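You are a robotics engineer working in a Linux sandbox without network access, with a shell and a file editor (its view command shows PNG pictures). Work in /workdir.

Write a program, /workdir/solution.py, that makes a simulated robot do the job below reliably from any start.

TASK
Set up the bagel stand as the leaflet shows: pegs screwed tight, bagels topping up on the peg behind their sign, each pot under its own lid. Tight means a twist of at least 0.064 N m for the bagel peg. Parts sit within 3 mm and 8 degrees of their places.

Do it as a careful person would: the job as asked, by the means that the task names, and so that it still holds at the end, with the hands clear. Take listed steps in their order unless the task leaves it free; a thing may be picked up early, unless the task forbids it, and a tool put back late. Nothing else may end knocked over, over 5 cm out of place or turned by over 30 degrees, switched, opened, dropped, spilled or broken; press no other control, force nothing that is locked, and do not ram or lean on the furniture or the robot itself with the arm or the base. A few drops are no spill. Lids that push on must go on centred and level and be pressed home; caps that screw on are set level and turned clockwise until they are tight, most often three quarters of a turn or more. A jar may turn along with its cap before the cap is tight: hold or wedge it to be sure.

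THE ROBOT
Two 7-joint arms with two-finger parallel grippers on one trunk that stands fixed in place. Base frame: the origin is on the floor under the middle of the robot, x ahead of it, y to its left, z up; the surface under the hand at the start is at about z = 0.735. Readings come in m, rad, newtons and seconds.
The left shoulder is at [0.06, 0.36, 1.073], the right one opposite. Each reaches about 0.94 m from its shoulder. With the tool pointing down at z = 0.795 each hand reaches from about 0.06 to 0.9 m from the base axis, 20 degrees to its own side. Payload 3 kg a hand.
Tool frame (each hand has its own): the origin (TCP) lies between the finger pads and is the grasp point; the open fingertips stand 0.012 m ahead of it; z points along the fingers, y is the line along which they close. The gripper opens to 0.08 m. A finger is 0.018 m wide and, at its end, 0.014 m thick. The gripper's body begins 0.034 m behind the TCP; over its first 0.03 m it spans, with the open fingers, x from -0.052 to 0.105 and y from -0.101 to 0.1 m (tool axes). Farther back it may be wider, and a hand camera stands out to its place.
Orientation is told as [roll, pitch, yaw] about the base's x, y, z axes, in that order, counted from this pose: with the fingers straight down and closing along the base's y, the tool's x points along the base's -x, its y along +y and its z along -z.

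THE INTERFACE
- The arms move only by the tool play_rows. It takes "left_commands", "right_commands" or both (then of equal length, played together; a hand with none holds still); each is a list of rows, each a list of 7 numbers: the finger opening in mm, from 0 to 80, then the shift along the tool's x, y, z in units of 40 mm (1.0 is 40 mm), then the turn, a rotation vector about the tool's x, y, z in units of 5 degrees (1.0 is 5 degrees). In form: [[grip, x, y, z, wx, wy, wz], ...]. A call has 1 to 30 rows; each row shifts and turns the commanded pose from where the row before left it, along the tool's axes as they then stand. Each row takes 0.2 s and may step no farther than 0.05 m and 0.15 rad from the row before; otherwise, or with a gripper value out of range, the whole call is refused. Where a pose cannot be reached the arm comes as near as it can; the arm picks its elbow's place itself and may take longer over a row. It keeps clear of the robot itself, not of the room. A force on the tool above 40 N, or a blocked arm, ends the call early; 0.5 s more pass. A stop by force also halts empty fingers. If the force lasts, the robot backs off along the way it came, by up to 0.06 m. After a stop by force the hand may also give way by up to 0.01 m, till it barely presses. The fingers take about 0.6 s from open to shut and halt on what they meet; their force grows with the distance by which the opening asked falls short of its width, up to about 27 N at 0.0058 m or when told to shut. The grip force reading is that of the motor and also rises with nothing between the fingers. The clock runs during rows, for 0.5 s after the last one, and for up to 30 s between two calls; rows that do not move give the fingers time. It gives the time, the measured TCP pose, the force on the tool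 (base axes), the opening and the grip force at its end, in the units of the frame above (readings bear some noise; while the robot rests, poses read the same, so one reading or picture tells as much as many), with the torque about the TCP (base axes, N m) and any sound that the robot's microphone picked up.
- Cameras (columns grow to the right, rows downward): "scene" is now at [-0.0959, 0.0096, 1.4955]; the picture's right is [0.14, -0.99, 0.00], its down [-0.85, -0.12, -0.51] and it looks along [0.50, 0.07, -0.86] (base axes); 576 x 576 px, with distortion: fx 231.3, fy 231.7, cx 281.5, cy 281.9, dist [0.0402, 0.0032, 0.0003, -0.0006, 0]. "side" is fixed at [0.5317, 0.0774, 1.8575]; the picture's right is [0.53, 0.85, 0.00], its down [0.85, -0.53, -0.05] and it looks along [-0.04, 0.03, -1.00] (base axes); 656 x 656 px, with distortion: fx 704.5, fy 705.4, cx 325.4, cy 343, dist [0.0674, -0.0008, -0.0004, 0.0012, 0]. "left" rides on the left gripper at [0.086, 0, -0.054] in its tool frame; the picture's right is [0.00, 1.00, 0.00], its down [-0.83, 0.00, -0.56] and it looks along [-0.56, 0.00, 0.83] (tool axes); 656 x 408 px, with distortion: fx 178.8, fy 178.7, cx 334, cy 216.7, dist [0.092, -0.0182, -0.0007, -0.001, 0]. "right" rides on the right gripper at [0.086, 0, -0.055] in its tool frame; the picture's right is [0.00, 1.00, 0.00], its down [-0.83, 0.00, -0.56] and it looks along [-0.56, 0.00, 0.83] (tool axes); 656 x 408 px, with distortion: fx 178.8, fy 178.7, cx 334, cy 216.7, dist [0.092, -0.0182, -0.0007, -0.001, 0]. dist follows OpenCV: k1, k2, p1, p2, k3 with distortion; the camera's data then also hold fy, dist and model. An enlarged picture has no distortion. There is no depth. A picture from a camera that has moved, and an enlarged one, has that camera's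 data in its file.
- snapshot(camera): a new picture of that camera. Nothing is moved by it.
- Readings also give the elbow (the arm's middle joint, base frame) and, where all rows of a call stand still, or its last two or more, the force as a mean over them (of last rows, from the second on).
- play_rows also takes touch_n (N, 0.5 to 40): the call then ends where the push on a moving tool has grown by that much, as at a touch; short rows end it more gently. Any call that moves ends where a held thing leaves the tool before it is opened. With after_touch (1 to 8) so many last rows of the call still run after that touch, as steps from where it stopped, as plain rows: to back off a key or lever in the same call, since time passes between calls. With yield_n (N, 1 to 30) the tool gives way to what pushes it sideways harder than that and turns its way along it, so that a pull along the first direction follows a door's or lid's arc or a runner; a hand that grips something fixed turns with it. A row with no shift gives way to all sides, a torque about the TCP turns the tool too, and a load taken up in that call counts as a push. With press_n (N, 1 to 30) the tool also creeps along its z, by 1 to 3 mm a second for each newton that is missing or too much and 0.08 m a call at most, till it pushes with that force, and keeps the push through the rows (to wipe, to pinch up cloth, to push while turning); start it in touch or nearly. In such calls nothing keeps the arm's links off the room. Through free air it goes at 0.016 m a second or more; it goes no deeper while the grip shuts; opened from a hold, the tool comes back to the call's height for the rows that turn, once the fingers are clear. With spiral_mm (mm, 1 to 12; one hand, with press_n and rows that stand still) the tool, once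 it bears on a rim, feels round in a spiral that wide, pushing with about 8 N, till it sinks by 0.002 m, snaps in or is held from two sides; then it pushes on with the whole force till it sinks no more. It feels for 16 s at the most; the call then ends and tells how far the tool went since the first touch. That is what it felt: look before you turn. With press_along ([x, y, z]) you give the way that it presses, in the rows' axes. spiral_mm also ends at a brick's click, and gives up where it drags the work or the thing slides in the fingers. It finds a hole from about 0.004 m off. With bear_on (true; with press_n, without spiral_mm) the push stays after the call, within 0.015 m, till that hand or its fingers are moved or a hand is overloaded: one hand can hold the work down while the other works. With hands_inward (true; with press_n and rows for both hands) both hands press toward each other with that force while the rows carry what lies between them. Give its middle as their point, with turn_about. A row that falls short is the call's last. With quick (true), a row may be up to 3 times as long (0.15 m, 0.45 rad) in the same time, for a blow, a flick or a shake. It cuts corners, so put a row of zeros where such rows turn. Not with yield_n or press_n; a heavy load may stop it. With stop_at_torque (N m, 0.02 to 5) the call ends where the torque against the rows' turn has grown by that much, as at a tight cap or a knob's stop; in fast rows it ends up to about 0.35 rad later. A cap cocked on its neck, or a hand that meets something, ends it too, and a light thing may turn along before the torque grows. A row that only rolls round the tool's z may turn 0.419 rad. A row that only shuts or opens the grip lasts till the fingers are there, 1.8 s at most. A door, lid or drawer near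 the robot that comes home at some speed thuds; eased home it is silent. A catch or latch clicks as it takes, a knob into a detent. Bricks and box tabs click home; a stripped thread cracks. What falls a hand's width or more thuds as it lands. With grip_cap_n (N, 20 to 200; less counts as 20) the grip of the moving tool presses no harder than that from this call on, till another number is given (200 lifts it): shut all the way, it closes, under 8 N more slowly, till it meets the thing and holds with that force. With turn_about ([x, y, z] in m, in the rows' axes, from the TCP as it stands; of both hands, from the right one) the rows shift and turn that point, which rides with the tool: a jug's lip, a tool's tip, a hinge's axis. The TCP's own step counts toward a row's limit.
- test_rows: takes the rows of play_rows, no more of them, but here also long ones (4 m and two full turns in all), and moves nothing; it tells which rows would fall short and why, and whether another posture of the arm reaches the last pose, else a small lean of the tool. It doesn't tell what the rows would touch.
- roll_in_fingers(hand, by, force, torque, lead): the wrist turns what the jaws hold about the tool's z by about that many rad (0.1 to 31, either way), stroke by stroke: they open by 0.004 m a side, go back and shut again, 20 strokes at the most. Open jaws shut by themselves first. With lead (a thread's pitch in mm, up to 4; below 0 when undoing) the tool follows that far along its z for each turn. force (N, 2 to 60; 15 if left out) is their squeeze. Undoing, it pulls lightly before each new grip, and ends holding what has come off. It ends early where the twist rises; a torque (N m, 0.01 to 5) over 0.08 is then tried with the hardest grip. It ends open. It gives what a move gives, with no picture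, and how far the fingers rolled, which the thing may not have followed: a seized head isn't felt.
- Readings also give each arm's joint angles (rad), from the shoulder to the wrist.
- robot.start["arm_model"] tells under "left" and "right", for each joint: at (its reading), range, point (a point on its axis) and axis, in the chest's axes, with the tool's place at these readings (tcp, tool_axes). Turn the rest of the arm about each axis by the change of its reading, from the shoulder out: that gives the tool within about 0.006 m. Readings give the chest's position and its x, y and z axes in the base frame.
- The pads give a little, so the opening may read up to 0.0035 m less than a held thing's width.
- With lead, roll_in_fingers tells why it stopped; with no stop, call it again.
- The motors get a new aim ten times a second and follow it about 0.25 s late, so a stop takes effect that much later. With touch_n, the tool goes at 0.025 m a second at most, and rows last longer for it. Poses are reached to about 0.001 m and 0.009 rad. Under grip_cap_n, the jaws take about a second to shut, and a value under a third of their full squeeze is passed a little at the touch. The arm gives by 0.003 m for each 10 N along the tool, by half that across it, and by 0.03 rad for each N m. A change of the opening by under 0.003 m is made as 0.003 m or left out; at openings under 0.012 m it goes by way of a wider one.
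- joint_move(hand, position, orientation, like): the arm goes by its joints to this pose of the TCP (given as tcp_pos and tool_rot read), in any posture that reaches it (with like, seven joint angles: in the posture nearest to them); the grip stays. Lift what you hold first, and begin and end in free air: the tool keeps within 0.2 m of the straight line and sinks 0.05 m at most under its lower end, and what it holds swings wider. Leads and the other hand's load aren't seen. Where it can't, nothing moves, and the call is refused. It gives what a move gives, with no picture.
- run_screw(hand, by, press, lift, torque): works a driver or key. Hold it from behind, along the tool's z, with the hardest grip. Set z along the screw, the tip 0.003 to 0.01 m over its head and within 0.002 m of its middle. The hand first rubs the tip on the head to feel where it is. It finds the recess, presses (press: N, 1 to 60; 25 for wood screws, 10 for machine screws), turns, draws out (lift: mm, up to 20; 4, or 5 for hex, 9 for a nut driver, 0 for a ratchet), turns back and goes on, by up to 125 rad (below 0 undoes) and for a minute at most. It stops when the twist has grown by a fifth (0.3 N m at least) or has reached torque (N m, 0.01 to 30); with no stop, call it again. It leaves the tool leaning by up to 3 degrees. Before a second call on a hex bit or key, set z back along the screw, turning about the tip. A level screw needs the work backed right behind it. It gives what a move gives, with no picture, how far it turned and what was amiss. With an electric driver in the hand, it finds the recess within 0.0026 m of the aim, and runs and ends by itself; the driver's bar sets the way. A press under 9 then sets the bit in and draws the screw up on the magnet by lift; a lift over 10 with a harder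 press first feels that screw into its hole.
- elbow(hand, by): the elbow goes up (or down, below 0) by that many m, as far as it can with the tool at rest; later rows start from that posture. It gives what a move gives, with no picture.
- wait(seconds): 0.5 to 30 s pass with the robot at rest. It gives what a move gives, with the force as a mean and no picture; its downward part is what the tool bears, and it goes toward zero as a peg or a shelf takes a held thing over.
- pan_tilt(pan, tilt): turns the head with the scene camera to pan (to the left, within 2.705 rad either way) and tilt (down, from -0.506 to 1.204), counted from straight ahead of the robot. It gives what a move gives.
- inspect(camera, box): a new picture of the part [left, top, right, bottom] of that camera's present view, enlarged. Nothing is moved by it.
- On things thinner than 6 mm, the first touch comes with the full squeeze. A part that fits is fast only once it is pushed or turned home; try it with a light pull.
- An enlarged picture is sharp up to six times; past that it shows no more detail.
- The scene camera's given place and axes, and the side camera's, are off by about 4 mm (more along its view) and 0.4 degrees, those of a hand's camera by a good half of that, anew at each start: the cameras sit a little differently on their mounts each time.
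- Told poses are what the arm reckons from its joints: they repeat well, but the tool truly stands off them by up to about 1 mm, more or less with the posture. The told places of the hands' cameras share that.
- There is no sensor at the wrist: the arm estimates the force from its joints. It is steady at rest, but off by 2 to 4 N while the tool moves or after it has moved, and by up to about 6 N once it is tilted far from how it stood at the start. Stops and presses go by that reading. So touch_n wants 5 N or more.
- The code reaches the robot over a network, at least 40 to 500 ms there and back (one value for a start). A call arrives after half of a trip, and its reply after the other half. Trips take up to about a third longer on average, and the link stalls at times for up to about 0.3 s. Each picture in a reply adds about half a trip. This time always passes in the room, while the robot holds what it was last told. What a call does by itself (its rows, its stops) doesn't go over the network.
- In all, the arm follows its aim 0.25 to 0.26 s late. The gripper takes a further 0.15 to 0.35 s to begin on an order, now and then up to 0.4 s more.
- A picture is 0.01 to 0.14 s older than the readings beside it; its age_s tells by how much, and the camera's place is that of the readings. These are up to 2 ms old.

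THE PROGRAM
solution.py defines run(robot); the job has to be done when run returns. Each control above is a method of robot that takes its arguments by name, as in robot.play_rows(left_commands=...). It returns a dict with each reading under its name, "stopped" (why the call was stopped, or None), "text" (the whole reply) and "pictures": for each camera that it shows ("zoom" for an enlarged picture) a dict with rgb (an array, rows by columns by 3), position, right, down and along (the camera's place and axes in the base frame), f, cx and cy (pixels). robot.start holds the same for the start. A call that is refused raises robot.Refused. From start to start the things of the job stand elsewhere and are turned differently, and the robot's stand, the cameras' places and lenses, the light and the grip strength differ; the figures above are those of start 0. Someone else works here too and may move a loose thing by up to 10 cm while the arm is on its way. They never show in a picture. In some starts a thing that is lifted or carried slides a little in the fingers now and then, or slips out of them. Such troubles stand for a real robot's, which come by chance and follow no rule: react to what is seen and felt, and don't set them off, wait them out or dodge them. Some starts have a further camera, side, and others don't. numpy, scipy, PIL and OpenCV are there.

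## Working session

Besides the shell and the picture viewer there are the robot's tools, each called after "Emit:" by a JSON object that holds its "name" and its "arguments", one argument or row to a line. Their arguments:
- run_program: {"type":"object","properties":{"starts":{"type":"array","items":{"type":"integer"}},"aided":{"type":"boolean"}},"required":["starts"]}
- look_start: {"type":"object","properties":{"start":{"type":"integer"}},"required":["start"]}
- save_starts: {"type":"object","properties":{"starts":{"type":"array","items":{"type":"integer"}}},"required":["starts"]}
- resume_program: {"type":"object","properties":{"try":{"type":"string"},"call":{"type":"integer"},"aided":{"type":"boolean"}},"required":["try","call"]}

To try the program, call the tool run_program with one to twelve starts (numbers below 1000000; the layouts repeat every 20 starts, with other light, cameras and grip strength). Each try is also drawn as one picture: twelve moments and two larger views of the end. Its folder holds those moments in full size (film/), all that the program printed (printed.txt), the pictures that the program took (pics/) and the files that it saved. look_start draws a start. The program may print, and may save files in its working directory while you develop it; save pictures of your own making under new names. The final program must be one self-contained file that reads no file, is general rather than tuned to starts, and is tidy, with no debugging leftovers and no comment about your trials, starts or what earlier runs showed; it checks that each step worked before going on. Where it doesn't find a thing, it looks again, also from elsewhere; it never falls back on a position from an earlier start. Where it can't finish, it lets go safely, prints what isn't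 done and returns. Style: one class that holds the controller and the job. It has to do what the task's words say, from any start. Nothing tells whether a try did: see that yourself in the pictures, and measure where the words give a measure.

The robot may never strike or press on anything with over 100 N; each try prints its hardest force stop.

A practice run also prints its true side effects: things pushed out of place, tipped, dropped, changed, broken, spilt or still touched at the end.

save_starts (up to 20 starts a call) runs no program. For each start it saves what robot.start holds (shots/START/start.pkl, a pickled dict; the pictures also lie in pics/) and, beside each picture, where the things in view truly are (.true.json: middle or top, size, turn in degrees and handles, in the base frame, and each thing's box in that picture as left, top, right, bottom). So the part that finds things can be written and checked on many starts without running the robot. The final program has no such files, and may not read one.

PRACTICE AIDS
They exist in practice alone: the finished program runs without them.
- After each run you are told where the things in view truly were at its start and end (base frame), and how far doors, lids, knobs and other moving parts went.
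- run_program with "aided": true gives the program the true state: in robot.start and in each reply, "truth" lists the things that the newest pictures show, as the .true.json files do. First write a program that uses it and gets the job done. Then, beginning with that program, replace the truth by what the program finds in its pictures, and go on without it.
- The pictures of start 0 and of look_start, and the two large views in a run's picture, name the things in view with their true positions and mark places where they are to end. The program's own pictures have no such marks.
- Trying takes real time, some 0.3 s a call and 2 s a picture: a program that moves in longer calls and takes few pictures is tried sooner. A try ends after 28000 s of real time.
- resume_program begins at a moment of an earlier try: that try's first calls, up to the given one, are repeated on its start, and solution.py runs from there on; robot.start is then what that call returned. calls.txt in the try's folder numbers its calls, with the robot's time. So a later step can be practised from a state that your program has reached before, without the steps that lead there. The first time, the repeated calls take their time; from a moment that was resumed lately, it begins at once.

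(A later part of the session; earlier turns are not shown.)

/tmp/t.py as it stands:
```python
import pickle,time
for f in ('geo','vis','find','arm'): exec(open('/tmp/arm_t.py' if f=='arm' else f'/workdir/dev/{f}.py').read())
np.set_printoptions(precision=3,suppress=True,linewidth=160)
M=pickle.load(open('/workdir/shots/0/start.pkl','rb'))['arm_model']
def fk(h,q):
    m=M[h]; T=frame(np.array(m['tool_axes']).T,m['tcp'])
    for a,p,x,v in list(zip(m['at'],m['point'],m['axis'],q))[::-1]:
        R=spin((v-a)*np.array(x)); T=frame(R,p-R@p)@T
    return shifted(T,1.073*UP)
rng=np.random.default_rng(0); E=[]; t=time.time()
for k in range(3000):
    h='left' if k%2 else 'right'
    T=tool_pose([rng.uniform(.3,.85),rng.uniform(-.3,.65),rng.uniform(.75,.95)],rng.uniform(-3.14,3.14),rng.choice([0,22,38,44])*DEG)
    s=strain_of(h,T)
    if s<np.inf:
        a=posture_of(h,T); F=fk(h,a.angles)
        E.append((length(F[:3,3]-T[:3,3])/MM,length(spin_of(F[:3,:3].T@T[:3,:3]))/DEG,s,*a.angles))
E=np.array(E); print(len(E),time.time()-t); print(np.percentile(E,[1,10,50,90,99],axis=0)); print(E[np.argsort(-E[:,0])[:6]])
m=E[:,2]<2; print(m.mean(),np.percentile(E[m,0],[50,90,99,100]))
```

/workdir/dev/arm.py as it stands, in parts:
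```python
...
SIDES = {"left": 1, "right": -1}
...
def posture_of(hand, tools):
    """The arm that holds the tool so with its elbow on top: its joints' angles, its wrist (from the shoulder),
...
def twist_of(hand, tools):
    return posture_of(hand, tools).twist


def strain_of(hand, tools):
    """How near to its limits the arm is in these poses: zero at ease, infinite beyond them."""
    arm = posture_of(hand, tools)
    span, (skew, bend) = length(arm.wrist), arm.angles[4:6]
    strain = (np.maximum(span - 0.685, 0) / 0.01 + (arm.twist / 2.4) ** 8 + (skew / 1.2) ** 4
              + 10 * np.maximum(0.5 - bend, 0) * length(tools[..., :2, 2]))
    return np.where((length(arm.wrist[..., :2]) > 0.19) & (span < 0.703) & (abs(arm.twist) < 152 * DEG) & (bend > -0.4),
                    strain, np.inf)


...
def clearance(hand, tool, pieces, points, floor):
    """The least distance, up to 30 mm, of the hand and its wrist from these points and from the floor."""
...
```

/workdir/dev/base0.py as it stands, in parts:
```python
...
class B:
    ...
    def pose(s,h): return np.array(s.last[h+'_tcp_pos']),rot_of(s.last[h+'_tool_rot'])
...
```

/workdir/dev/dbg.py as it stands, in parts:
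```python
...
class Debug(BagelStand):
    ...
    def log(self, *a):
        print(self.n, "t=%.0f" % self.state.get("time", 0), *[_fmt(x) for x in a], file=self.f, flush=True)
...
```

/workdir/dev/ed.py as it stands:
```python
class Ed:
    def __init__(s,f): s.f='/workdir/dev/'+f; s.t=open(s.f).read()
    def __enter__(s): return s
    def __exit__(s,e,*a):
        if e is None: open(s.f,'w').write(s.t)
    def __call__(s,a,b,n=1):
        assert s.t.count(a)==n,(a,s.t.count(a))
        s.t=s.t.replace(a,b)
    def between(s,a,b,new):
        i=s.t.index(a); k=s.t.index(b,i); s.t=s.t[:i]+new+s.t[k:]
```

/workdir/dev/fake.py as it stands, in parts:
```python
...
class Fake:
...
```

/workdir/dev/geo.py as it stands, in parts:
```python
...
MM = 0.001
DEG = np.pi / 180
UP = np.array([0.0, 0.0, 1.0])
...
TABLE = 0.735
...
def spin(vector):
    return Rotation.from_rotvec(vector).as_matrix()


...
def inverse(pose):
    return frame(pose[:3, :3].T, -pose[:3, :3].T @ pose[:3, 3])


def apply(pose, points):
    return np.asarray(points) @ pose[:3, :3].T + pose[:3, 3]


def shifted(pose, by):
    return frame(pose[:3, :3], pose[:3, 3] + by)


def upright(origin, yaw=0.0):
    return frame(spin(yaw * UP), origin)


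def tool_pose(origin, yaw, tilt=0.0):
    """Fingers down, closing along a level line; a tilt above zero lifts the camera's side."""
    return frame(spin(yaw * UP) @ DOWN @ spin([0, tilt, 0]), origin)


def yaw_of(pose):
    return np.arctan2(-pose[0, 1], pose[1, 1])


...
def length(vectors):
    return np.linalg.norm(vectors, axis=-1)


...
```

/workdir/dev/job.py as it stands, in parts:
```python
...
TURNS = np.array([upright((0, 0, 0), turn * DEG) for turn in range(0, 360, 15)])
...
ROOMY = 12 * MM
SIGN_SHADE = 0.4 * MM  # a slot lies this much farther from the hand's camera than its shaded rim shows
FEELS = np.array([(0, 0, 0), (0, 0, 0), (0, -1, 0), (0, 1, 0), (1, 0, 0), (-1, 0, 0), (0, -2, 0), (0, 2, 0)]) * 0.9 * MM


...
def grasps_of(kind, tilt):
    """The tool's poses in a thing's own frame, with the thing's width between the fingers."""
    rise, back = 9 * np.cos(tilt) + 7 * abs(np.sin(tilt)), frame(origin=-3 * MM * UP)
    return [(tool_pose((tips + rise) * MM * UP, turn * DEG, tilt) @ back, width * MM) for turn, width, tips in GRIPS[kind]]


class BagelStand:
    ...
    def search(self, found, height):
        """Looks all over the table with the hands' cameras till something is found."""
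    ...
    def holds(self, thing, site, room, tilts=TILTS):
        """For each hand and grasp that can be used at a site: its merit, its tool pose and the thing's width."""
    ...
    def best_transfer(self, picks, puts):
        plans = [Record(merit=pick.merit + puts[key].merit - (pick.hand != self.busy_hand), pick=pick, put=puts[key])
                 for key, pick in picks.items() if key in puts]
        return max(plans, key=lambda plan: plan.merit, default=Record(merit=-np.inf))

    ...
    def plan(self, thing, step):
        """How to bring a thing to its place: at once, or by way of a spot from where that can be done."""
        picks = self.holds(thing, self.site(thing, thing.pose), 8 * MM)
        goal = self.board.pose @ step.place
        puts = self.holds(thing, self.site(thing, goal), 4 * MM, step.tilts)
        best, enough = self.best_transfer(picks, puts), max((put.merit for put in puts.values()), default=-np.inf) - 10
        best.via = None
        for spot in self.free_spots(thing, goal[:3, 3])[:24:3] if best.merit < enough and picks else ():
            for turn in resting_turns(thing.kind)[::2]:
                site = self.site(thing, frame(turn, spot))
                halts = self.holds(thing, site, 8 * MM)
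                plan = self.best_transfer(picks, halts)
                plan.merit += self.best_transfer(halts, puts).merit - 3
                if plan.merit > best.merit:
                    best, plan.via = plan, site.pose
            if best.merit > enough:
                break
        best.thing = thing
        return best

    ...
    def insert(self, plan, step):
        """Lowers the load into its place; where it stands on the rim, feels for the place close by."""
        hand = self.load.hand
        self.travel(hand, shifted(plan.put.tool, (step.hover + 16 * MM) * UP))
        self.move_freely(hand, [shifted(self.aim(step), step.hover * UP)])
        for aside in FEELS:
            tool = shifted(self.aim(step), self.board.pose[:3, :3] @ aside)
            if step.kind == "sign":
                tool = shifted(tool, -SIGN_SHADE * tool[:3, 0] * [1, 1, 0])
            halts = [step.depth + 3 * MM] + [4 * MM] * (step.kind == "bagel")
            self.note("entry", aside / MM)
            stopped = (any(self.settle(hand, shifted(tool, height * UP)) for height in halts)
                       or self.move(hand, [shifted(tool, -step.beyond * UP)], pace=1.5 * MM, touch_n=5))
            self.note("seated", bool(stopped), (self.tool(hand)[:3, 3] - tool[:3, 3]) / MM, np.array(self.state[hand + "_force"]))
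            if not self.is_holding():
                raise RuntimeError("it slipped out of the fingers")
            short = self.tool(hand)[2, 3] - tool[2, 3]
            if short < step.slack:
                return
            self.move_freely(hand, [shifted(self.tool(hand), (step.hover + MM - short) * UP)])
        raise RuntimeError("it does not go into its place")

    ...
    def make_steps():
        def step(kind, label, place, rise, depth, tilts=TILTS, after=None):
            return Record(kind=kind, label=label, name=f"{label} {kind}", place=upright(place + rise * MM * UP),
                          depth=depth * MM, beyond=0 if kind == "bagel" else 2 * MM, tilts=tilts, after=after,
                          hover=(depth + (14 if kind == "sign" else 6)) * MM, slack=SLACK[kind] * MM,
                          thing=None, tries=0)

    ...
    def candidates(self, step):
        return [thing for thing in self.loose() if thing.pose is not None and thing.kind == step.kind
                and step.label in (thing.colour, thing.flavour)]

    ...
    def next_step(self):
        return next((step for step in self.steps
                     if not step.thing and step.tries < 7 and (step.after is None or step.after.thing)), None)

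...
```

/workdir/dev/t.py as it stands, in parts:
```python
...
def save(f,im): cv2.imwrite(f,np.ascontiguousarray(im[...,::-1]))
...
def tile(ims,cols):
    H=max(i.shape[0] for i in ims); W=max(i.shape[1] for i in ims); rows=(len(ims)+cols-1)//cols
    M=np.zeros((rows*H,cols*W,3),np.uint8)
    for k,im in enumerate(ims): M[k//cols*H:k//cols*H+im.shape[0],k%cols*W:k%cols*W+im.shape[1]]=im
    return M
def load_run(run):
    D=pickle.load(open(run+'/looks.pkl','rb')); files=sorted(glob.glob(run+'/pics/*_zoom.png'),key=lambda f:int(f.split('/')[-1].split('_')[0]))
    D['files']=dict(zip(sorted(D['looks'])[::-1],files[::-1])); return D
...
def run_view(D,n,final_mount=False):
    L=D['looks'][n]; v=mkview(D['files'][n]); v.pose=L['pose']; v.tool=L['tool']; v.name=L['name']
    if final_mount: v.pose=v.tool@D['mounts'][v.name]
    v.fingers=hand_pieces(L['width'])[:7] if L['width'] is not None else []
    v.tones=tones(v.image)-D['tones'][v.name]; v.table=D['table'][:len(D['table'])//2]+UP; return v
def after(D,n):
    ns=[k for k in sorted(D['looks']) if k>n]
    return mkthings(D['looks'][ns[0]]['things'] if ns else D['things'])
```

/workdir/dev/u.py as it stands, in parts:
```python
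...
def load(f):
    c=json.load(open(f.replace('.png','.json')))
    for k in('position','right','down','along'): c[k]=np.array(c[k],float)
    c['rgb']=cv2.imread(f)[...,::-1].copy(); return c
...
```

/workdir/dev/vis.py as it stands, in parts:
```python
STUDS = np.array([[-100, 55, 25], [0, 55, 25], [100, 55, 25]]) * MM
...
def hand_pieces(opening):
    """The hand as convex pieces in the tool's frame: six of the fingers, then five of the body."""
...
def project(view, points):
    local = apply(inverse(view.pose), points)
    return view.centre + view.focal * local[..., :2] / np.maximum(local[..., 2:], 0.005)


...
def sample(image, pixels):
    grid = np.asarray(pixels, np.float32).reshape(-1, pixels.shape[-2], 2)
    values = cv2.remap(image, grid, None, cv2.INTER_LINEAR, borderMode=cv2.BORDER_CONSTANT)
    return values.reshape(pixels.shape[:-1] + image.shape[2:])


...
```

Emit:
{"name": "run_program", "arguments": {
  "starts": [123,124,126,128,130,107],
  "aided": true
}}

```text
start 123: the program ran to its end; ended at 1169 s after 725 calls; force stops 0; side effects: none; picture: runs/025_start123/film.png
truly, at the start (base frame, m): bagel board middle [0.632, 0.279, 0.751], turned -12.0 degrees; sesame bagel middle [0.666, 0.598, 0.752], turned -101.0 degrees; sesame bagel middle [0.597, 0.701, 0.752], turned -31.0 degrees; sesame bagel middle [0.736, 0.494, 0.752], turned 39.0 degrees; sesame sign middle [0.74, 0.002, 0.752], turned -82.0 degrees; poppy bagel middle [0.769, 0.667, 0.752], turned -76.0 degrees; poppy bagel middle [0.58, 0.614, 0.752], turned -6.0 degrees; poppy bagel middle [0.649, 0.511, 0.752], turned 64.0 degrees; poppy sign middle [0.67, -0.176, 0.752], turned -72.0 degrees; onion bagel middle [0.563, 0.528, 0.752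], turned -51.0 degrees; onion bagel middle [0.683, 0.684, 0.752], turned 19.0 degrees; onion bagel middle [0.753, 0.581, 0.752], turned 89.0 degrees; onion sign middle [0.57, 0.072, 0.752], turned -70.0 degrees; blue spread pot middle [0.62, -0.067, 0.752], turned -85.0 degrees; blue pot lid middle [0.5, 0.071, 0.748], turned -86.0 degrees; green spread pot middle [0.624, 0.012, 0.752], turned -87.0 degrees
truly, at the end (base frame, m): bagel board middle [0.629, 0.279, 0.751], turned -11.0 degrees; sesame bagel middle [0.542, 0.352, 0.802], turned -128.0 degrees; sesame bagel middle [0.543, 0.353, 0.782], turned -57.0 degrees; sesame bagel middle [0.542, 0.353, 0.822], turned 29.0 degrees; sesame sign middle [0.529, 0.293, 0.77], turned -11.0 degrees; poppy bagel middle [0.64, 0.333, 0.822], turned -102.0 degrees; poppy bagel middle [0.64, 0.333, 0.782], turned -48.0 degrees; poppy bagel middle [0.638, 0.333, 0.802], turned -37.0 degrees; poppy sign middle [0.628, 0.274, 0.77], turned 170.0 degrees; onion bagel middle [0.739, 0.313, 0.802], turned -33.0 degrees; onion bagel middle [0.738, 0.313, 0.782], turned -40.0 degrees; onion bagel middle [0.74, 0.314, 0.822], turned 63.0 degrees; onion sign middle [0.726, 0.254, 0.77], turned 169.0 degrees; blue spread pot middle [0.569, 0.23, 0.77], turned -66.0 degrees; blue pot lid middle [0.57, 0.229, 0.794], turned -70.0 degrees; green spread pot middle [0.668, 0.211, 0.77], turned -68.0 degrees
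the bagel stand is set up

start 124: the program ran to its end; ended at 1289 s after 678 calls; force stops 0; side effects: none; picture: runs/025_start124/film.png
truly, at the start (base frame, m): bagel board middle [0.581, 0.111, 0.751], turned -98.0 degrees; sesame bagel middle [0.585, 0.461, 0.752], turned -72.0 degrees; sesame bagel middle [0.474, 0.518, 0.752], turned -2.0 degrees; sesame bagel middle [0.696, 0.404, 0.752], turned 68.0 degrees; sesame sign middle [0.696, -0.109, 0.752], turned -66.0 degrees; poppy bagel middle [0.642, 0.571, 0.752], turned -47.0 degrees; poppy bagel middle [0.501, 0.434, 0.752], turned 23.0 degrees; poppy bagel middle [0.612, 0.377, 0.752], turned 93.0 degrees; poppy sign middle [0.555, -0.296, 0.752], turned -64.0 degrees; onion bagel middle [0.528, 0.35, 0.752], turned -22.0 degrees; onion bagel middle [0.558, 0.545, 0.752], turned 48.0 degrees; onion bagel middle [0.669, 0.488, 0.752], turned 118.0 degrees; onion sign middle [0.654, -0.126, 0.752], turned -100.0 degrees; blue spread pot middle [0.586, -0.218, 0.752], turned -77.0 degrees; blue pot lid middle [0.453, -0.106, 0.748], turned -80.0 degrees; green spread pot middle [0.544, -0.142, 0.752], turned -98.0 degrees
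truly, at the end (base frame, m): bagel board middle [0.581, 0.111, 0.751], turned -98.0 degrees; sesame bagel middle [0.648, 0.202, 0.802], turned -111.0 degrees; sesame bagel middle [0.651, 0.203, 0.822], turned -38.0 degrees; sesame bagel middle [0.649, 0.203, 0.782], turned 105.0 degrees; sesame sign middle [0.59, 0.211, 0.77], turned 83.0 degrees; poppy bagel middle [0.635, 0.103, 0.782], turned -115.0 degrees; poppy bagel middle [0.636, 0.103, 0.822], turned -15.0 degrees; poppy bagel middle [0.636, 0.105, 0.802], turned -20.0 degrees; poppy sign middle [0.577, 0.113, 0.77], turned -97.0 degrees; onion bagel middle [0.622, 0.004, 0.822], turned -62.0 degrees; onion bagel middle [0.623, 0.006, 0.802], turned -8.0 degrees; onion bagel middle [0.621, 0.005, 0.782], turned 5.0 degrees; onion sign middle [0.562, 0.013, 0.77], turned 83.0 degrees; blue spread pot middle [0.53, 0.169, 0.77], turned -40.0 degrees; blue pot lid middle [0.531, 0.17, 0.794], turned -58.0 degrees; green spread pot middle [0.516, 0.071, 0.77], turned -77.0 degrees
the bagel stand is set up

start 126: the program ran to its end; ended at 1069 s after 645 calls; force stops 0; side effects: none; picture: runs/025_start126/film.png
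truly, at the start (base frame, m): bagel board middle [0.646, 0.253, 0.751], turned -92.0 degrees; sesame bagel middle [0.626, 0.566, 0.752], turned -89.0 degrees; sesame bagel middle [0.537, 0.652, 0.752], turned -19.0 degrees; sesame bagel middle [0.716, 0.48, 0.752], turned 51.0 degrees; sesame sign middle [0.791, -0.028, 0.752], turned -115.0 degrees; poppy bagel middle [0.712, 0.656, 0.752], turned -64.0 degrees; poppy bagel middle [0.538, 0.564, 0.752], turned 6.0 degrees; poppy bagel middle [0.628, 0.478, 0.752], turned 76.0 degrees; poppy sign middle [0.705, -0.126, 0.752], turned -117.0 degrees; onion bagel middle [0.54, 0.476, 0.752], turned -39.0 degrees; onion bagel middle [0.624, 0.654, 0.752], turned 31.0 degrees; onion bagel middle [0.714, 0.568, 0.752], turned 101.0 degrees; onion sign middle [0.733, 0.049, 0.752], turned -68.0 degrees; blue spread pot middle [0.611, -0.102, 0.752], turned -114.0 degrees; blue pot lid middle [0.488, 0.126, 0.748], turned 84.0 degrees; green spread pot middle [0.618, -0.012, 0.752], turned -98.0 degrees
truly, at the end (base frame, m): bagel board middle [0.644, 0.252, 0.751], turned -92.0 degrees; sesame bagel middle [0.704, 0.349, 0.782], turned -2.0 degrees; sesame bagel middle [0.704, 0.351, 0.802], turned 69.0 degrees; sesame bagel middle [0.704, 0.35, 0.822], turned 33.0 degrees; sesame sign middle [0.644, 0.353, 0.77], turned -93.0 degrees; poppy bagel middle [0.712, 0.656, 0.752], turned -64.0 degrees; poppy bagel middle [0.538, 0.564, 0.752], turned 6.0 degrees; poppy bagel middle [0.628, 0.478, 0.752], turned 76.0 degrees; poppy sign middle [0.639, 0.252, 0.77], turned -93.0 degrees; onion bagel middle [0.694, 0.151, 0.802], turned -161.0 degrees; onion bagel middle [0.694, 0.152, 0.782], turned -2.0 degrees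; onion bagel middle [0.696, 0.149, 0.822], turned 68.0 degrees; onion sign middle [0.635, 0.152, 0.77], turned 87.0 degrees; blue spread pot middle [0.588, 0.305, 0.77], turned -57.0 degrees; blue pot lid middle [0.588, 0.305, 0.794], turned 110.0 degrees; green spread pot middle [0.583, 0.205, 0.77], turned -71.0 degrees
not done: poppy bagel, poppy bagel, poppy bagel

start 128: the program ran to its end; ended at 1152 s after 639 calls; force stops 0; side effects: none; picture: runs/025_start128/film.png
truly, at the start (base frame, m): bagel board middle [0.431, 0.135, 0.751], turned -108.0 degrees; sesame bagel middle [0.451, 0.464, 0.752], turned -86.0 degrees; sesame bagel middle [0.357, 0.546, 0.752], turned -16.0 degrees; sesame bagel middle [0.545, 0.383, 0.752], turned 54.0 degrees; sesame sign middle [0.474, -0.228, 0.752], turned -93.0 degrees; poppy bagel middle [0.532, 0.558, 0.752], turned -61.0 degrees; poppy bagel middle [0.363, 0.458, 0.752], turned 9.0 degrees; poppy bagel middle [0.457, 0.376, 0.752], turned 79.0 degrees; poppy sign middle [0.602, -0.193, 0.752], turned -13.0 degrees; onion bagel middle [0.369, 0.37, 0.752], turned -36.0 degrees; onion bagel middle [0.444, 0.552, 0.752], turned 34.0 degrees; onion bagel middle [0.538, 0.471, 0.752], turned 104.0 degrees; onion sign middle [0.5, -0.091, 0.752], turned 35.0 degrees; blue spread pot middle [0.411, -0.2, 0.752], turned -85.0 degrees; blue pot lid middle [0.308, -0.122, 0.748], turned -92.0 degrees; green spread pot middle [0.392, -0.104, 0.752], turned -85.0 degrees
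truly, at the end (base frame, m): bagel board middle [0.431, 0.134, 0.751], turned -109.0 degrees; sesame bagel middle [0.515, 0.212, 0.822], turned -120.0 degrees; sesame bagel middle [0.514, 0.212, 0.802], turned -65.0 degrees; sesame bagel middle [0.514, 0.21, 0.782], turned 97.0 degrees; sesame sign middle [0.459, 0.23, 0.77], turned 71.0 degrees; poppy bagel middle [0.482, 0.116, 0.782], turned -124.0 degrees; poppy bagel middle [0.483, 0.115, 0.822], turned -39.0 degrees; poppy bagel middle [0.483, 0.119, 0.802], turned -44.0 degrees; poppy sign middle [0.426, 0.136, 0.77], turned 71.0 degrees; onion bagel middle [0.451, 0.021, 0.822], turned -84.0 degrees; onion bagel middle [0.451, 0.021, 0.782], turned -47.0 degrees; onion bagel middle [0.451, 0.024, 0.802], turned 56.0 degrees; onion sign middle [0.394, 0.041, 0.77], turned -109.0 degrees; blue spread pot middle [0.391, 0.202, 0.77], turned -59.0 degrees; blue pot lid middle [0.392, 0.202, 0.794], turned -80.0 degrees; green spread pot middle [0.359, 0.107, 0.77], turned -73.0 degrees
the bagel stand is set up

start 130: the program ran to its end; ended at 1298 s after 816 calls; force stops 0; side effects: none; picture: runs/025_start130/film.png
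truly, at the start (base frame, m): bagel board middle [0.664, 0.143, 0.751], turned 173.0 degrees; sesame bagel middle [0.671, 0.469, 0.752], turned -100.0 degrees; sesame bagel middle [0.599, 0.57, 0.752], turned -30.0 degrees; sesame bagel middle [0.743, 0.368, 0.752], turned 40.0 degrees; sesame sign middle [0.745, -0.185, 0.752], turned 144.0 degrees; poppy bagel middle [0.773, 0.541, 0.752], turned -75.0 degrees; poppy bagel middle [0.584, 0.484, 0.752], turned -5.0 degrees; poppy bagel middle [0.657, 0.382, 0.752], turned 65.0 degrees; poppy sign middle [0.818, -0.16, 0.752], turned -116.0 degrees; onion bagel middle [0.57, 0.397, 0.752], turned -50.0 degrees; onion bagel middle [0.686, 0.556, 0.752], turned 20.0 degrees; onion bagel middle [0.758, 0.455, 0.752], turned 90.0 degrees; onion sign middle [0.699, -0.1, 0.752], turned 35.0 degrees; blue spread pot middle [0.601, -0.22, 0.752], turned -83.0 degrees; blue pot lid middle [0.564, -0.063, 0.748], turned 50.0 degrees; green spread pot middle [0.667, -0.031, 0.752], turned -112.0 degrees
truly, at the end (base frame, m): bagel board middle [0.662, 0.142, 0.751], turned 173.0 degrees; sesame bagel middle [0.754, 0.075, 0.802], turned 27.0 degrees; sesame bagel middle [0.755, 0.075, 0.822], turned -52.0 degrees; sesame bagel middle [0.753, 0.075, 0.782], turned 169.0 degrees; sesame sign middle [0.762, 0.135, 0.77], turned 173.0 degrees; poppy bagel middle [0.654, 0.089, 0.802], turned 7.0 degrees; poppy bagel middle [0.654, 0.089, 0.822], turned -43.0 degrees; poppy bagel middle [0.654, 0.089, 0.782], turned 13.0 degrees; poppy sign middle [0.663, 0.148, 0.77], turned 173.0 degrees; onion bagel middle [0.555, 0.1, 0.782], turned -97.0 degrees; onion bagel middle [0.556, 0.099, 0.822], turned -18.0 degrees; onion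 bagel middle [0.556, 0.101, 0.802], turned 53.0 degrees; onion sign middle [0.563, 0.16, 0.77], turned -7.0 degrees; blue spread pot middle [0.719, 0.195, 0.77], turned -62.0 degrees; blue pot lid middle [0.72, 0.195, 0.794], turned 72.0 degrees; green spread pot middle [0.62, 0.207, 0.77], turned -103.0 degrees
the bagel stand is set up

start 107: the program ran to its end; ended at 1220 s after 661 calls; force stops 0; side effects: none; picture: runs/025_start107/film.png
truly, at the start (base frame, m): bagel board middle [0.505, 0.17, 0.751], turned 69.0 degrees; sesame bagel middle [0.46, 0.517, 0.752], turned -84.0 degrees; sesame bagel middle [0.363, 0.595, 0.752], turned -14.0 degrees; sesame bagel middle [0.557, 0.44, 0.752], turned 56.0 degrees; sesame sign middle [0.513, -0.146, 0.752], turned 65.0 degrees; poppy bagel middle [0.538, 0.615, 0.752], turned -59.0 degrees; poppy bagel middle [0.373, 0.507, 0.752], turned 11.0 degrees; poppy bagel middle [0.47, 0.43, 0.752], turned 81.0 degrees; poppy sign middle [0.601, -0.108, 0.752], turned 31.0 degrees; onion bagel middle [0.383, 0.42, 0.752], turned -34.0 degrees; onion bagel middle [0.45, 0.605, 0.752], turned 36.0 degrees; onion bagel middle [0.548, 0.527, 0.752], turned 106.0 degrees; onion sign middle [0.595, -0.061, 0.752], turned 160.0 degrees; blue spread pot middle [0.449, -0.204, 0.752], turned -85.0 degrees; blue pot lid middle [0.379, -0.067, 0.748], turned -63.0 degrees; green spread pot middle [0.46, -0.052, 0.752], turned -88.0 degrees
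truly, at the end (base frame, m): bagel board middle [0.505, 0.169, 0.751], turned 69.0 degrees; sesame bagel middle [0.416, 0.095, 0.802], turned -165.0 degrees; sesame bagel middle [0.418, 0.095, 0.822], turned -65.0 degrees; sesame bagel middle [0.418, 0.096, 0.782], turned 6.0 degrees; sesame sign middle [0.474, 0.075, 0.77], turned 69.0 degrees; poppy bagel middle [0.452, 0.188, 0.782], turned -124.0 degrees; poppy bagel middle [0.453, 0.189, 0.822], turned -40.0 degrees; poppy bagel middle [0.451, 0.188, 0.802], turned 110.0 degrees; poppy sign middle [0.509, 0.168, 0.77], turned 69.0 degrees; onion bagel middle [0.488, 0.282, 0.822], turned -55.0 degrees; onion bagel middle [0.488, 0.282, 0.802], turned 3.0 degrees; onion bagel middle [0.488, 0.282, 0.782], turned 85.0 degrees; onion sign middle [0.545, 0.261, 0.77], turned 69.0 degrees; blue spread pot middle [0.543, 0.101, 0.77], turned -45.0 degrees; blue pot lid middle [0.544, 0.101, 0.794], turned -40.0 degrees; green spread pot middle [0.578, 0.195, 0.77], turned -79.0 degrees
the bagel stand is set up
```

```bash
cd /workdir; grep -H -E "REPORT|BEYOND" runs/025*/log.txt | cut -c15-17,26-210 | head -40; cat > dev/s4.py <<'E'
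import sys,re,glob
import numpy as np
np.set_printoptions(precision=2,suppress=True,linewidth=160)
for f in sorted(glob.glob('runs/%s*/log.txt'%sys.argv[1])):
    J=[];E=[];U=0
    for l in open(f):
        w=l.split()
        if len(w)<3: continue
        if w[2] in('joints','elbowed'): V=[np.array(x.split(),float) for x in re.findall(r'\[(.*?)\]',l)]
        if w[2]=='joints': J.append((abs(V[0][2]),float(w[-1])))
        if w[2]=='elbowed': E.append((float(re.search(r'\] (\S+) \[',l).group(1)),np.linalg.norm(V[1])))
        U+=w[2]=='unwound'
    J=np.array(J);E=np.array(E).reshape(-1,2)
    print(f[14:17],len(J),'j3',np.percentile(J[:,0],[50,90,100]),'aside',np.percentile(J[:,1],[50,90,100]),'elbowed',len(E),E.max(0,initial=0),'unwound',U)
E
python dev/s4.py 025
```

```text
107:103 t=367 REPORT beech peg: the right hand was stopped: stopped in row 13 (right hand): the held thing left the tool; the commanded pose is now the measured one
107:302 t=739 REPORT poppy bagel: it slipped out of the fingers
107:661 t=1220 REPORT the bagel stand is set up
123:94 t=232 REPORT beech peg: it slid in the fingers
123:725 t=1169 REPORT the bagel stand is set up
124:678 t=1289 REPORT the bagel stand is set up
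126:197 t=533 REPORT poppy bagel: no hand can bring it to its place
126:198 t=535 REPORT poppy bagel: no hand can bring it to its place
126:199 t=536 REPORT poppy bagel: no hand can bring it to its place
126:200 t=538 REPORT poppy bagel: no hand can bring it to its place
126:223 t=582 REPORT poppy bagel: no hand can bring it to its place
126:224 t=584 REPORT poppy bagel: no hand can bring it to its place
126:225 t=586 REPORT poppy bagel: no hand can bring it to its place
126:645 t=1068 REPORT not done: poppy bagel, poppy bagel, poppy bagel
128:639 t=1152 REPORT the bagel stand is set up
130:272 t=646 REPORT onion bagel: the fingers missed it
130:320 t=697 REPORT onion bagel: the fingers missed it
130:621 t=1056 REPORT sesame sign: it slid in the fingers
130:816 t=1298 REPORT the bagel stand is set up
107 55 j3 [0.2 0.5 0.7] aside [0.02 0.09 0.16] elbowed 12 [0.08 3.93] unwound 1
123 63 j3 [0.1 0.5 0.8] aside [0.02 0.09 0.14] elbowed 11 [0.08 4.13] unwound 2
124 55 j3 [0.2 0.5 0.8] aside [0.03 0.1  0.16] elbowed 13 [0.08 3.42] unwound 0
126 64 j3 [0.2  0.49 0.7 ] aside [0.02 0.07 0.15] elbowed 11 [0.08 3.82] unwound 1
128 50 j3 [0.25 0.61 0.8 ] aside [0.02 0.08 0.24] elbowed 11 [0.08 3.9 ] unwound 0
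130 68 j3 [0.3 0.5 1. ] aside [0.03 0.08 0.2 ] elbowed 11 [0.08 1.88] unwound 0
```

```bash
cd /workdir && ls runs/025_start126 | grep state | tr '\n' ' '; cat > dev/st.py <<'E'
import os,sys; os.chdir('/tmp')
exec(open('/workdir/dev/fake.py').read())
np.set_printoptions(precision=2,suppress=True,linewidth=170)
def load_state(f,n=0):
    r=Fake(n); j=Debug(r,f); j.robot=r; j.log=j.note=lambda *a:None
    return j
E
cat > /tmp/t3.py <<'E'
exec(open('/workdir/dev/st.py').read())
j=load_state('025_start126/state_197.pkl'); st=j.next_step(); th=j.candidates(st)[0]
site=j.site(th,j.board.pose@st.place); print(site.pose[:3,3])
for tilt in (38,44):
  g,w=grasps_of('bagel',tilt*DEG)[0]
  for T in site.pose@TURNS@g:
    room=[clearance(h,T,hand_pieces(w+8*MM),site.points,site.floor)/MM for h in SIDES]
    if max(room)>0:
        print(tilt,round(yaw_of(T)/DEG),[ (round(r,1),round(float(length(posture_of(h,T).wrist)),3),round(float(twist_of(h,T)/DEG)),np.round(posture_of(h,T).angles[4:6],2).tolist()) for h,r in zip(SIDES,room)])
E
python /tmp/t3.py | sed 's/np.float64//g'; grep -B14 -A12 -m1 "REPORT beech" runs/025_start107/log.txt | cut -c1-140
```

```text
state_113.pkl state_160.pkl state_197.pkl state_198.pkl state_199.pkl state_200.pkl state_223.pkl state_224.pkl state_225.pkl state_226.pkl state_25.pkl state_272.pkl state_315.pkl state_366.pkl state_402.pkl state_439.pkl state_463.pkl state_485.pkl state_544.pkl state_572.pkl state_59.pkl state_595.pkl state_618.pkl 79 t=323 roll_in_fingers STOPPED the twist at the wrist rose to the torque asked for 
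79 t=323 roll [0.454 0.1889 0.846] 8.22 6
80 t=335 roll_in_fingers STOPPED the twist at the wrist rose to the torque asked for 
80 t=335 roll [0.454 0.189 0.846] 0.035 2
86 t=344 board 1 [-0.3185 -0.5 0.213] 0.112
86 t=344 placed beech peg 0.988 0.789 1 [-0.116 0.3058 0.5993] [-0.519 -0.0984 0.015]
86 t=344 STEP 2 beech peg
88 t=344 plan right -0.492 via None pick [0.6771 -0.2589 0.816] -99.5 2.69e-12 put [0.4887 0.2823 0.841] -107
89 t=349 joints right [0.4 0.5 -0.2 1.9 0.2 0.8 0.8] [0.2 0.4 0 1.9 0 0.8 1] 0.0277
90 t=349 locate peg beech 0.876 0.918 [0.6772 -0.2577 0.7349]
94 t=352 locate peg beech 0.925 0.95 [0.6772 -0.2574 0.7347]
97 t=358 grip 12.3 29.4 [0.2767 -0.6536 0.2151]
99 t=359 load 0.934 0.557 0.905 [0.1327 -0.1866 -0.9624] [-0.3607 0.3605 -0.1123]
100 t=363 play_rows STOPPED stopped in row 13 (right hand): the held thing left the tool; the commanded pose is now th 
103 t=367 REPORT beech peg: the right hand was stopped: stopped in row 13 (right hand): the held thing left the tool; the commanded pose is 
108 t=374 STEP 2 beech peg
110 t=374 plan right -0.292 via None pick [0.6604 -0.0284 0.816] -95.6 -0 put [0.4887 0.2823 0.841] -91.8
111 t=377 joints right [0.6 0.6 -0.1 1.6 0.1 0.9 0.8] [0.5 0.6 0 1.6 0 0.9 0.9] 0.0139
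112 t=377 locate peg beech 0.628 0.905 [0.6658 -0.0635 0.7349]
112 t=377 locate peg beech 0.855 0.906 [0.6658 -0.0635 0.7349]
114 t=377 plan right -0.353 via None pick [0.6658 -0.0635 0.8159] -86.3 1.13e-10 put [0.4887 0.2823 0.841] -91.8
115 t=381 joints right [0.5 0.6 -0.1 1.7 0.1 0.9 0.7] [0.5 0.6 0 1.7 -0 0.9 0.7] 0.0126
116 t=381 locate peg beech 0.86 0.929 [0.6658 -0.0634 0.7349]
120 t=385 locate peg beech 0.891 0.937 [0.666 -0.0634 0.7346]
123 t=391 grip 12.3 29.5 [-0.1284 0.8489 0.5015]
125 t=392 load 0.992 0.529 0.877 [0.3768 1.034 -1.086] [-0.2419 -0.298 -0.2431]
126 t=398 joints right [0.949 0.963 0.056 1.1 -0.059 1.082 0.85] [0.9822 0.9632 0 1.098 0 1.081 0.8175] 0.006Traceback (most recent call last):
  File "/tmp/t3.py", line 2, in <module>
    j=load_state('025_start126/state_197.pkl'); st=j.next_step(); th=j.candidates(st)[0]
  File "<string>", line 5, in load_state
  File "<string>", line 1409, in __init__
AttributeError: Can't get attribute 'Refused' on <module '__main__' from '/tmp/t3.py'>
```

```bash
cd /workdir && echo "class Refused(Exception): pass" >> dev/st.py && python /tmp/t3.py | sed 's/np.float64//g'
```

```text
[0.7  0.25 0.77]
38 -3 [((5.3), 0.711, 50, [0.06, 1.78]), ((5.3), 0.904, -84, [0.42, 1.79])]
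38 177 [((5.3), 0.487, -142, [0.31, -0.41]), ((5.3), 0.735, 62, [-0.69, 0.84])]
44 -3 [((8.3), 0.734, 51, [0.07, 2.02]), ((8.3), 0.921, -84, [0.48, 1.87])]
44 177 [((8.3), 0.485, -139, [0.25, -0.57]), ((8.3), 0.73, 56, [-0.84, 0.81])]
```

```bash
cd /workdir && cat > dev/t22.py <<'E'
exec(open('/workdir/dev/t.py').read())
np.set_printoptions(precision=1,suppress=True,linewidth=160)
R=[]
for run in sorted(glob.glob('runs/%s*'%sys.argv[1])):
    D=pickle.load(open(run+'/looks.pkl','rb'))
    for l in open(run+'/log.txt'):
        w=l.split()
        if len(w)<3: continue
        V=[np.array(x.split(),float) for x in re.findall(r'\[(.*?)\]',l)] if w[2] in('load','seated','placed') else []
        if w[2]=='STEP': k=int(w[3])
        if w[2]=='load' and V: ld=V[0]
        if w[2]=='seated': seat=V[0]
        if w[2]=='placed' and w[4]=='bagel':
            L=D['looks'][int(w[0])]; B=L['things'][1][4]; tr=L['truth']
            tb=[t for t in tr if 'board' in t['name']]
            if not tb: continue
            B=upright(tb[0]['centre'][:2]+[TABLE],yaw_of(B)); peg=apply(B,STUDS[k%3]); z=0.782+0.02*(k//3-1)
            c=[np.array(t['centre']) for t in tr if t['name'].endswith('bagel') and abs(t['centre'][2]-z)<0.008 and length((t['centre']-peg)[:2])<0.01]
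            if not c: continue
            Y=spin(-yaw_of(L['tool'])*UP); off=Y@(c[0]-peg)/MM; seen=Y@B[:3,:3]@V[0]
            R.append((int(run[-3:]),k,*off[:2],*seen,*(Y@seat),*ld))
R=np.array(R)
for a,b in ((3,6),(6,9),(9,12)):
    r=R[(R[:,1]>=a)&(R[:,1]<b)]; print(len(r),'mean',r[:,2:].mean(0),'sd',r[:,2:].std(0),'max',np.hypot(r[:,2],r[:,3]).max().round(1))
print(R[np.hypot(R[:,2],R[:,3])>1.7])
E
python dev/t22.py 025
```

```text
17 mean [-0.6 -0.4 -1.3 -0.4  1.9 -0.1 -0.1  0.2 -0.1  0.5 -0.1] sd [0.8 0.7 0.6 0.5 0.8 0.3 0.3 0.4 0.5 0.6 0.4] max 2.5
17 mean [-1.   0.1 -1.1  0.2  1.7 -0.1  0.1  0.1 -0.1  0.2 -0.2] sd [1.  0.9 0.8 0.5 1.  0.3 0.4 0.4 0.4 0.4 0.3] max 2.6
17 mean [ 0.2  0.3  0.   0.   1.   0.1  0.   0.3  0.5  0.6 -0.1] sd [0.9 0.7 0.9 0.6 0.7 0.3 0.5 0.5 1.3 0.5 0.3] max 2.4
[[107.    6.   -1.9  -1.2  -0.9  -0.1   0.6  -0.1  -0.3   0.9  -0.4  -0.5  -0.4]
 [107.    7.   -2.2   1.3  -1.4   0.6   0.8  -0.2   0.1  -0.1  -0.8  -0.3  -0.7]
 [123.    3.    0.8  -1.7  -0.2  -0.5   0.7   0.8  -0.2  -0.3   0.3   0.8   0.1]
 [123.   11.    2.   -1.2   0.1  -0.6   2.2  -0.2  -0.5   0.5   2.    0.   -0. ]
 [124.    7.   -1.3   1.1  -1.6   0.1   1.1   0.5  -0.3   0.3  -0.6  -0.7  -0.4]
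 [124.    8.   -1.5   1.6  -1.5   0.5   1.8  -0.3   1.    0.1   0.1   0.4  -0.1]
 [126.    5.   -2.5   0.4  -2.4  -0.7   1.3  -0.4   0.2  -0.3  -1.2   0.3  -1.2]
 [126.    6.    1.4   0.9   0.3   1.3   1.8  -0.2   0.4   0.6  -0.3   0.9  -0.3]
 [126.   11.    0.9   1.7   1.7   0.6   0.8   0.3   0.6   1.1   1.5   0.5   0.7]
 [128.    7.   -2.6   0.4  -2.6  -0.3   1.1  -0.1   0.5  -0.4  -0.5   0.4  -0.4]
 [128.    8.   -2.3  -0.2  -2.4  -0.3   3.1  -0.4  -0.1   0.3  -0.6   0.7  -0.5]
 [130.    4.   -1.4  -1.1  -2.   -1.1   1.1  -0.3  -0.1  -0.3  -0.1   0.7  -0.1]
 [130.    7.    0.3  -1.8   0.3  -0.2   0.5   0.2  -0.4  -0.    0.4   0.2   0.1]
 [130.   10.   -1.8  -0.4  -1.4  -0.7   0.6  -0.1  -0.3   0.1   0.2  -0.5  -0.1]]
```

```bash
cd /workdir && cat >> dev/t22.py <<'E'
np.set_printoptions(precision=2)
for a,b in ((3,9),(9,12)):
    r=R[(R[:,1]>=a)&(R[:,1]<b)]
    for name,y,X in (('x',r[:,2],r[:,[7,10]]),('seen x',r[:,4],r[:,[7,10]]),('y',r[:,3],r[:,[8,11]]),('seen y',r[:,5],r[:,[8,11]])):
        X=np.c_[X,np.ones(len(X))]; c=np.linalg.lstsq(X,y,rcond=None)[0]; print(a,name,'seat,load,1:',c,'resid',(y-X@c).std().round(2))
E
python dev/t22.py 025 | tail -8
```

```text
3 x seat,load,1: [ 0.61  0.88 -0.64] resid 0.8
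3 seen x seat,load,1: [ 0.6   0.66 -1.05] resid 0.59
3 y seat,load,1: [ 1.34 -0.25 -0.08] resid 0.69
3 seen y seat,load,1: [ 0.73 -0.1  -0.05] resid 0.51
9 x seat,load,1: [0.62 0.12 0.12] resid 0.86
9 seen x seat,load,1: [ 0.51 -0.06 -0.01] resid 0.85
9 y seat,load,1: [ 1.04  0.51 -0.01] resid 0.43
9 seen y seat,load,1: [ 0.88  0.46 -0.26] resid 0.43
```

```bash
cd /workdir/dev && python - <<'E'
from ed import Ed
with Ed('arm.py') as rep:
    rep("(span < 0.703)","(span < 0.713)")
    rep("(bend > -0.4)","(bend > -0.5)")
with Ed('job.py') as rep:
    rep('''SIGN_SHADE = 0.4 * MM  # a slot lies this much farther from the hand's camera than its shaded rim shows
''','''SHADE = {"sign": 0.4, "bagel": 1.3}  # mm by which shading shifts a place toward a level or a tilted hand's camera
''')
    rep('''        best, enough = self.best_transfer(picks, puts), max((put.merit for put in puts.values()), default=-np.inf) - 10
''','''        fall = 0 if puts else step.fall
        if fall:
            puts = self.holds(thing, self.site(thing, shifted(goal, fall * UP)), 4 * MM)
        best, enough = self.best_transfer(picks, puts), max((put.merit for put in puts.values()), default=-np.inf) - 10
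''')
    rep("        best.thing = thing\n","        best.thing, best.fall = thing, fall\n")
    rep("(step.hover + 16 * MM) * UP))","(step.hover + 16 * MM - plan.fall) * UP))")
    rep('''            if step.kind == "sign":
                tool = shifted(tool, -SIGN_SHADE * tool[:3, 0] * [1, 1, 0])
            halts = [step.depth + 3 * MM] + [4 * MM] * (step.kind == "bagel")
''','''            shade = SIGN_SHADE if step.kind == "sign" else BAGEL_SHADE * tool[2, 0] * (step.kind == "bagel")
            tool = shifted(tool, -shade * tool[:3, 0] * [1, 1, 0])
            halts = [step.depth + 3 * MM] + [plan.fall + 4 * MM] * (step.kind == "bagel")
''')
    rep('''SHADE = {"sign": 0.4, "bagel": 1.3}  # mm by which shading shifts a place toward a level or a tilted hand's camera
''','''SIGN_SHADE = 0.4 * MM  # a slot lies this much farther from the hand's camera than its shaded rim shows
BAGEL_SHADE = 1.7 * MM  # and a held bagel this much nearer, by the sine of the hand's tilt
''')
    rep("shifted(tool, -step.beyond * UP)], pace=1.5","shifted(tool, (plan.fall - step.beyond) * UP)], pace=1.5")
    rep("if short < step.slack:","if short < step.slack + plan.fall:")
    rep('''                          thing=None, tries=0)''','''                          fall=(53 - rise) * MM * (kind == "bagel"), thing=None, tries=0)''')
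E
cd ..; python - <<'E'
exec(open('dev/geo.py').read())
print(tool_pose([0,0,0],0,38*DEG)[:3,:3].round(2))
E
ls runs/025_start128/pics | wc -l; grep -n -E "STEP 1[2-8]" runs/025_start128/log.txt; grep -A6 "STEP 12" runs/025_start128/log.txt | cut -c1-100; cat dev/t18.py
```

```text
[[-0.79  0.   -0.62]
 [ 0.    1.    0.  ]
 [ 0.62  0.   -0.79]]
256
314:466 t=904 STEP 12 sesame sign
336:490 t=940 STEP 13 poppy sign
353:515 t=978 STEP 14 onion sign
373:542 t=1020 STEP 15 blue pot
391:564 t=1049 STEP 16 green pot
408:588 t=1081 STEP 17 blue lid
425:611 t=1110 STEP 18 green lid
466 t=904 STEP 12 sesame sign
468 t=904 plan left -4.89 via None pick [0.4749 -0.2297 0.7732] -91.3 12 put [0.4588 0.2314 0.7912] 
469 t=910 joints left [0.5 1 0.7 1.3 -0.4 1.2 -2.1] [0.9 0.9 0 1.3 0.2 1.1 -2.4] 0.0825
470 t=911 elbowed [0.7 0.9 0.4 1.3 -0.2 1.1 -2.2] 0.0503 [0.8023 0.2194 -0.6002]
471 t=911 locate pot blue 0.319 0.681 [0.41 -0.1992 0.7349]
471 t=911 locate pot green 0.486 0.563 [0.3913 -0.1027 0.7349]
471 t=911 locate lid green 0.24 0.723 [0.3126 -0.2009 0.735]
exec(open('/workdir/dev/t.py').read())
ims=[]
for r,n in eval(sys.argv[1]):
    D=load_run('runs/'+r); n=min(k for k in D['looks'] if k>=n); v=run_view(D,n); T=after(D,n)
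    ims.append(draw(v,[t for t in T if t.kind not in('leaflet','tray')] if len(sys.argv)<3 else [],[t for t in T if t.kind!='tray'],1))
save('v/a.png',tile(ims,2 if len(ims)<5 else 3))
```

```bash
cd /workdir && cat > dev/t23.py <<'E'
exec(open('/workdir/dev/t.py').read())
ims=[]
for run in ('025_start128','025_start124','025_start130'):
    D=load_run('runs/'+run); got={}
    for n in sorted(D['looks']):
        L=D['looks'][n]
        if L['name']=='scene': continue
        for t in after(D,n):
            if t.kind!='sign' or t.placed: continue
            eye=apply(inverse(t.pose),L['pose'][:3,3]); d=length(eye); q=abs(eye[1])/d/d
            if q>got.get(t.colour,(0,))[0] and abs(eye[0])<0.03 and t.pose[2,3]<0.737: got[t.colour]=(q,n,t,np.sign(eye[1]))
    for c,(q,n,t,s) in sorted(got.items()):
        v=run_view(D,n); X,Z=np.meshgrid(np.arange(-28,28,0.2),np.arange(37,-3,-0.2))
        P=apply(t.pose,np.dstack([-s*X,0*X+5*s,Z])*MM); ims.append(sample(v.rgb,project(v,P)))
save('v/a.png',tile(ims,3))
E
python dev/t23.py
```

```text
(no output)
```

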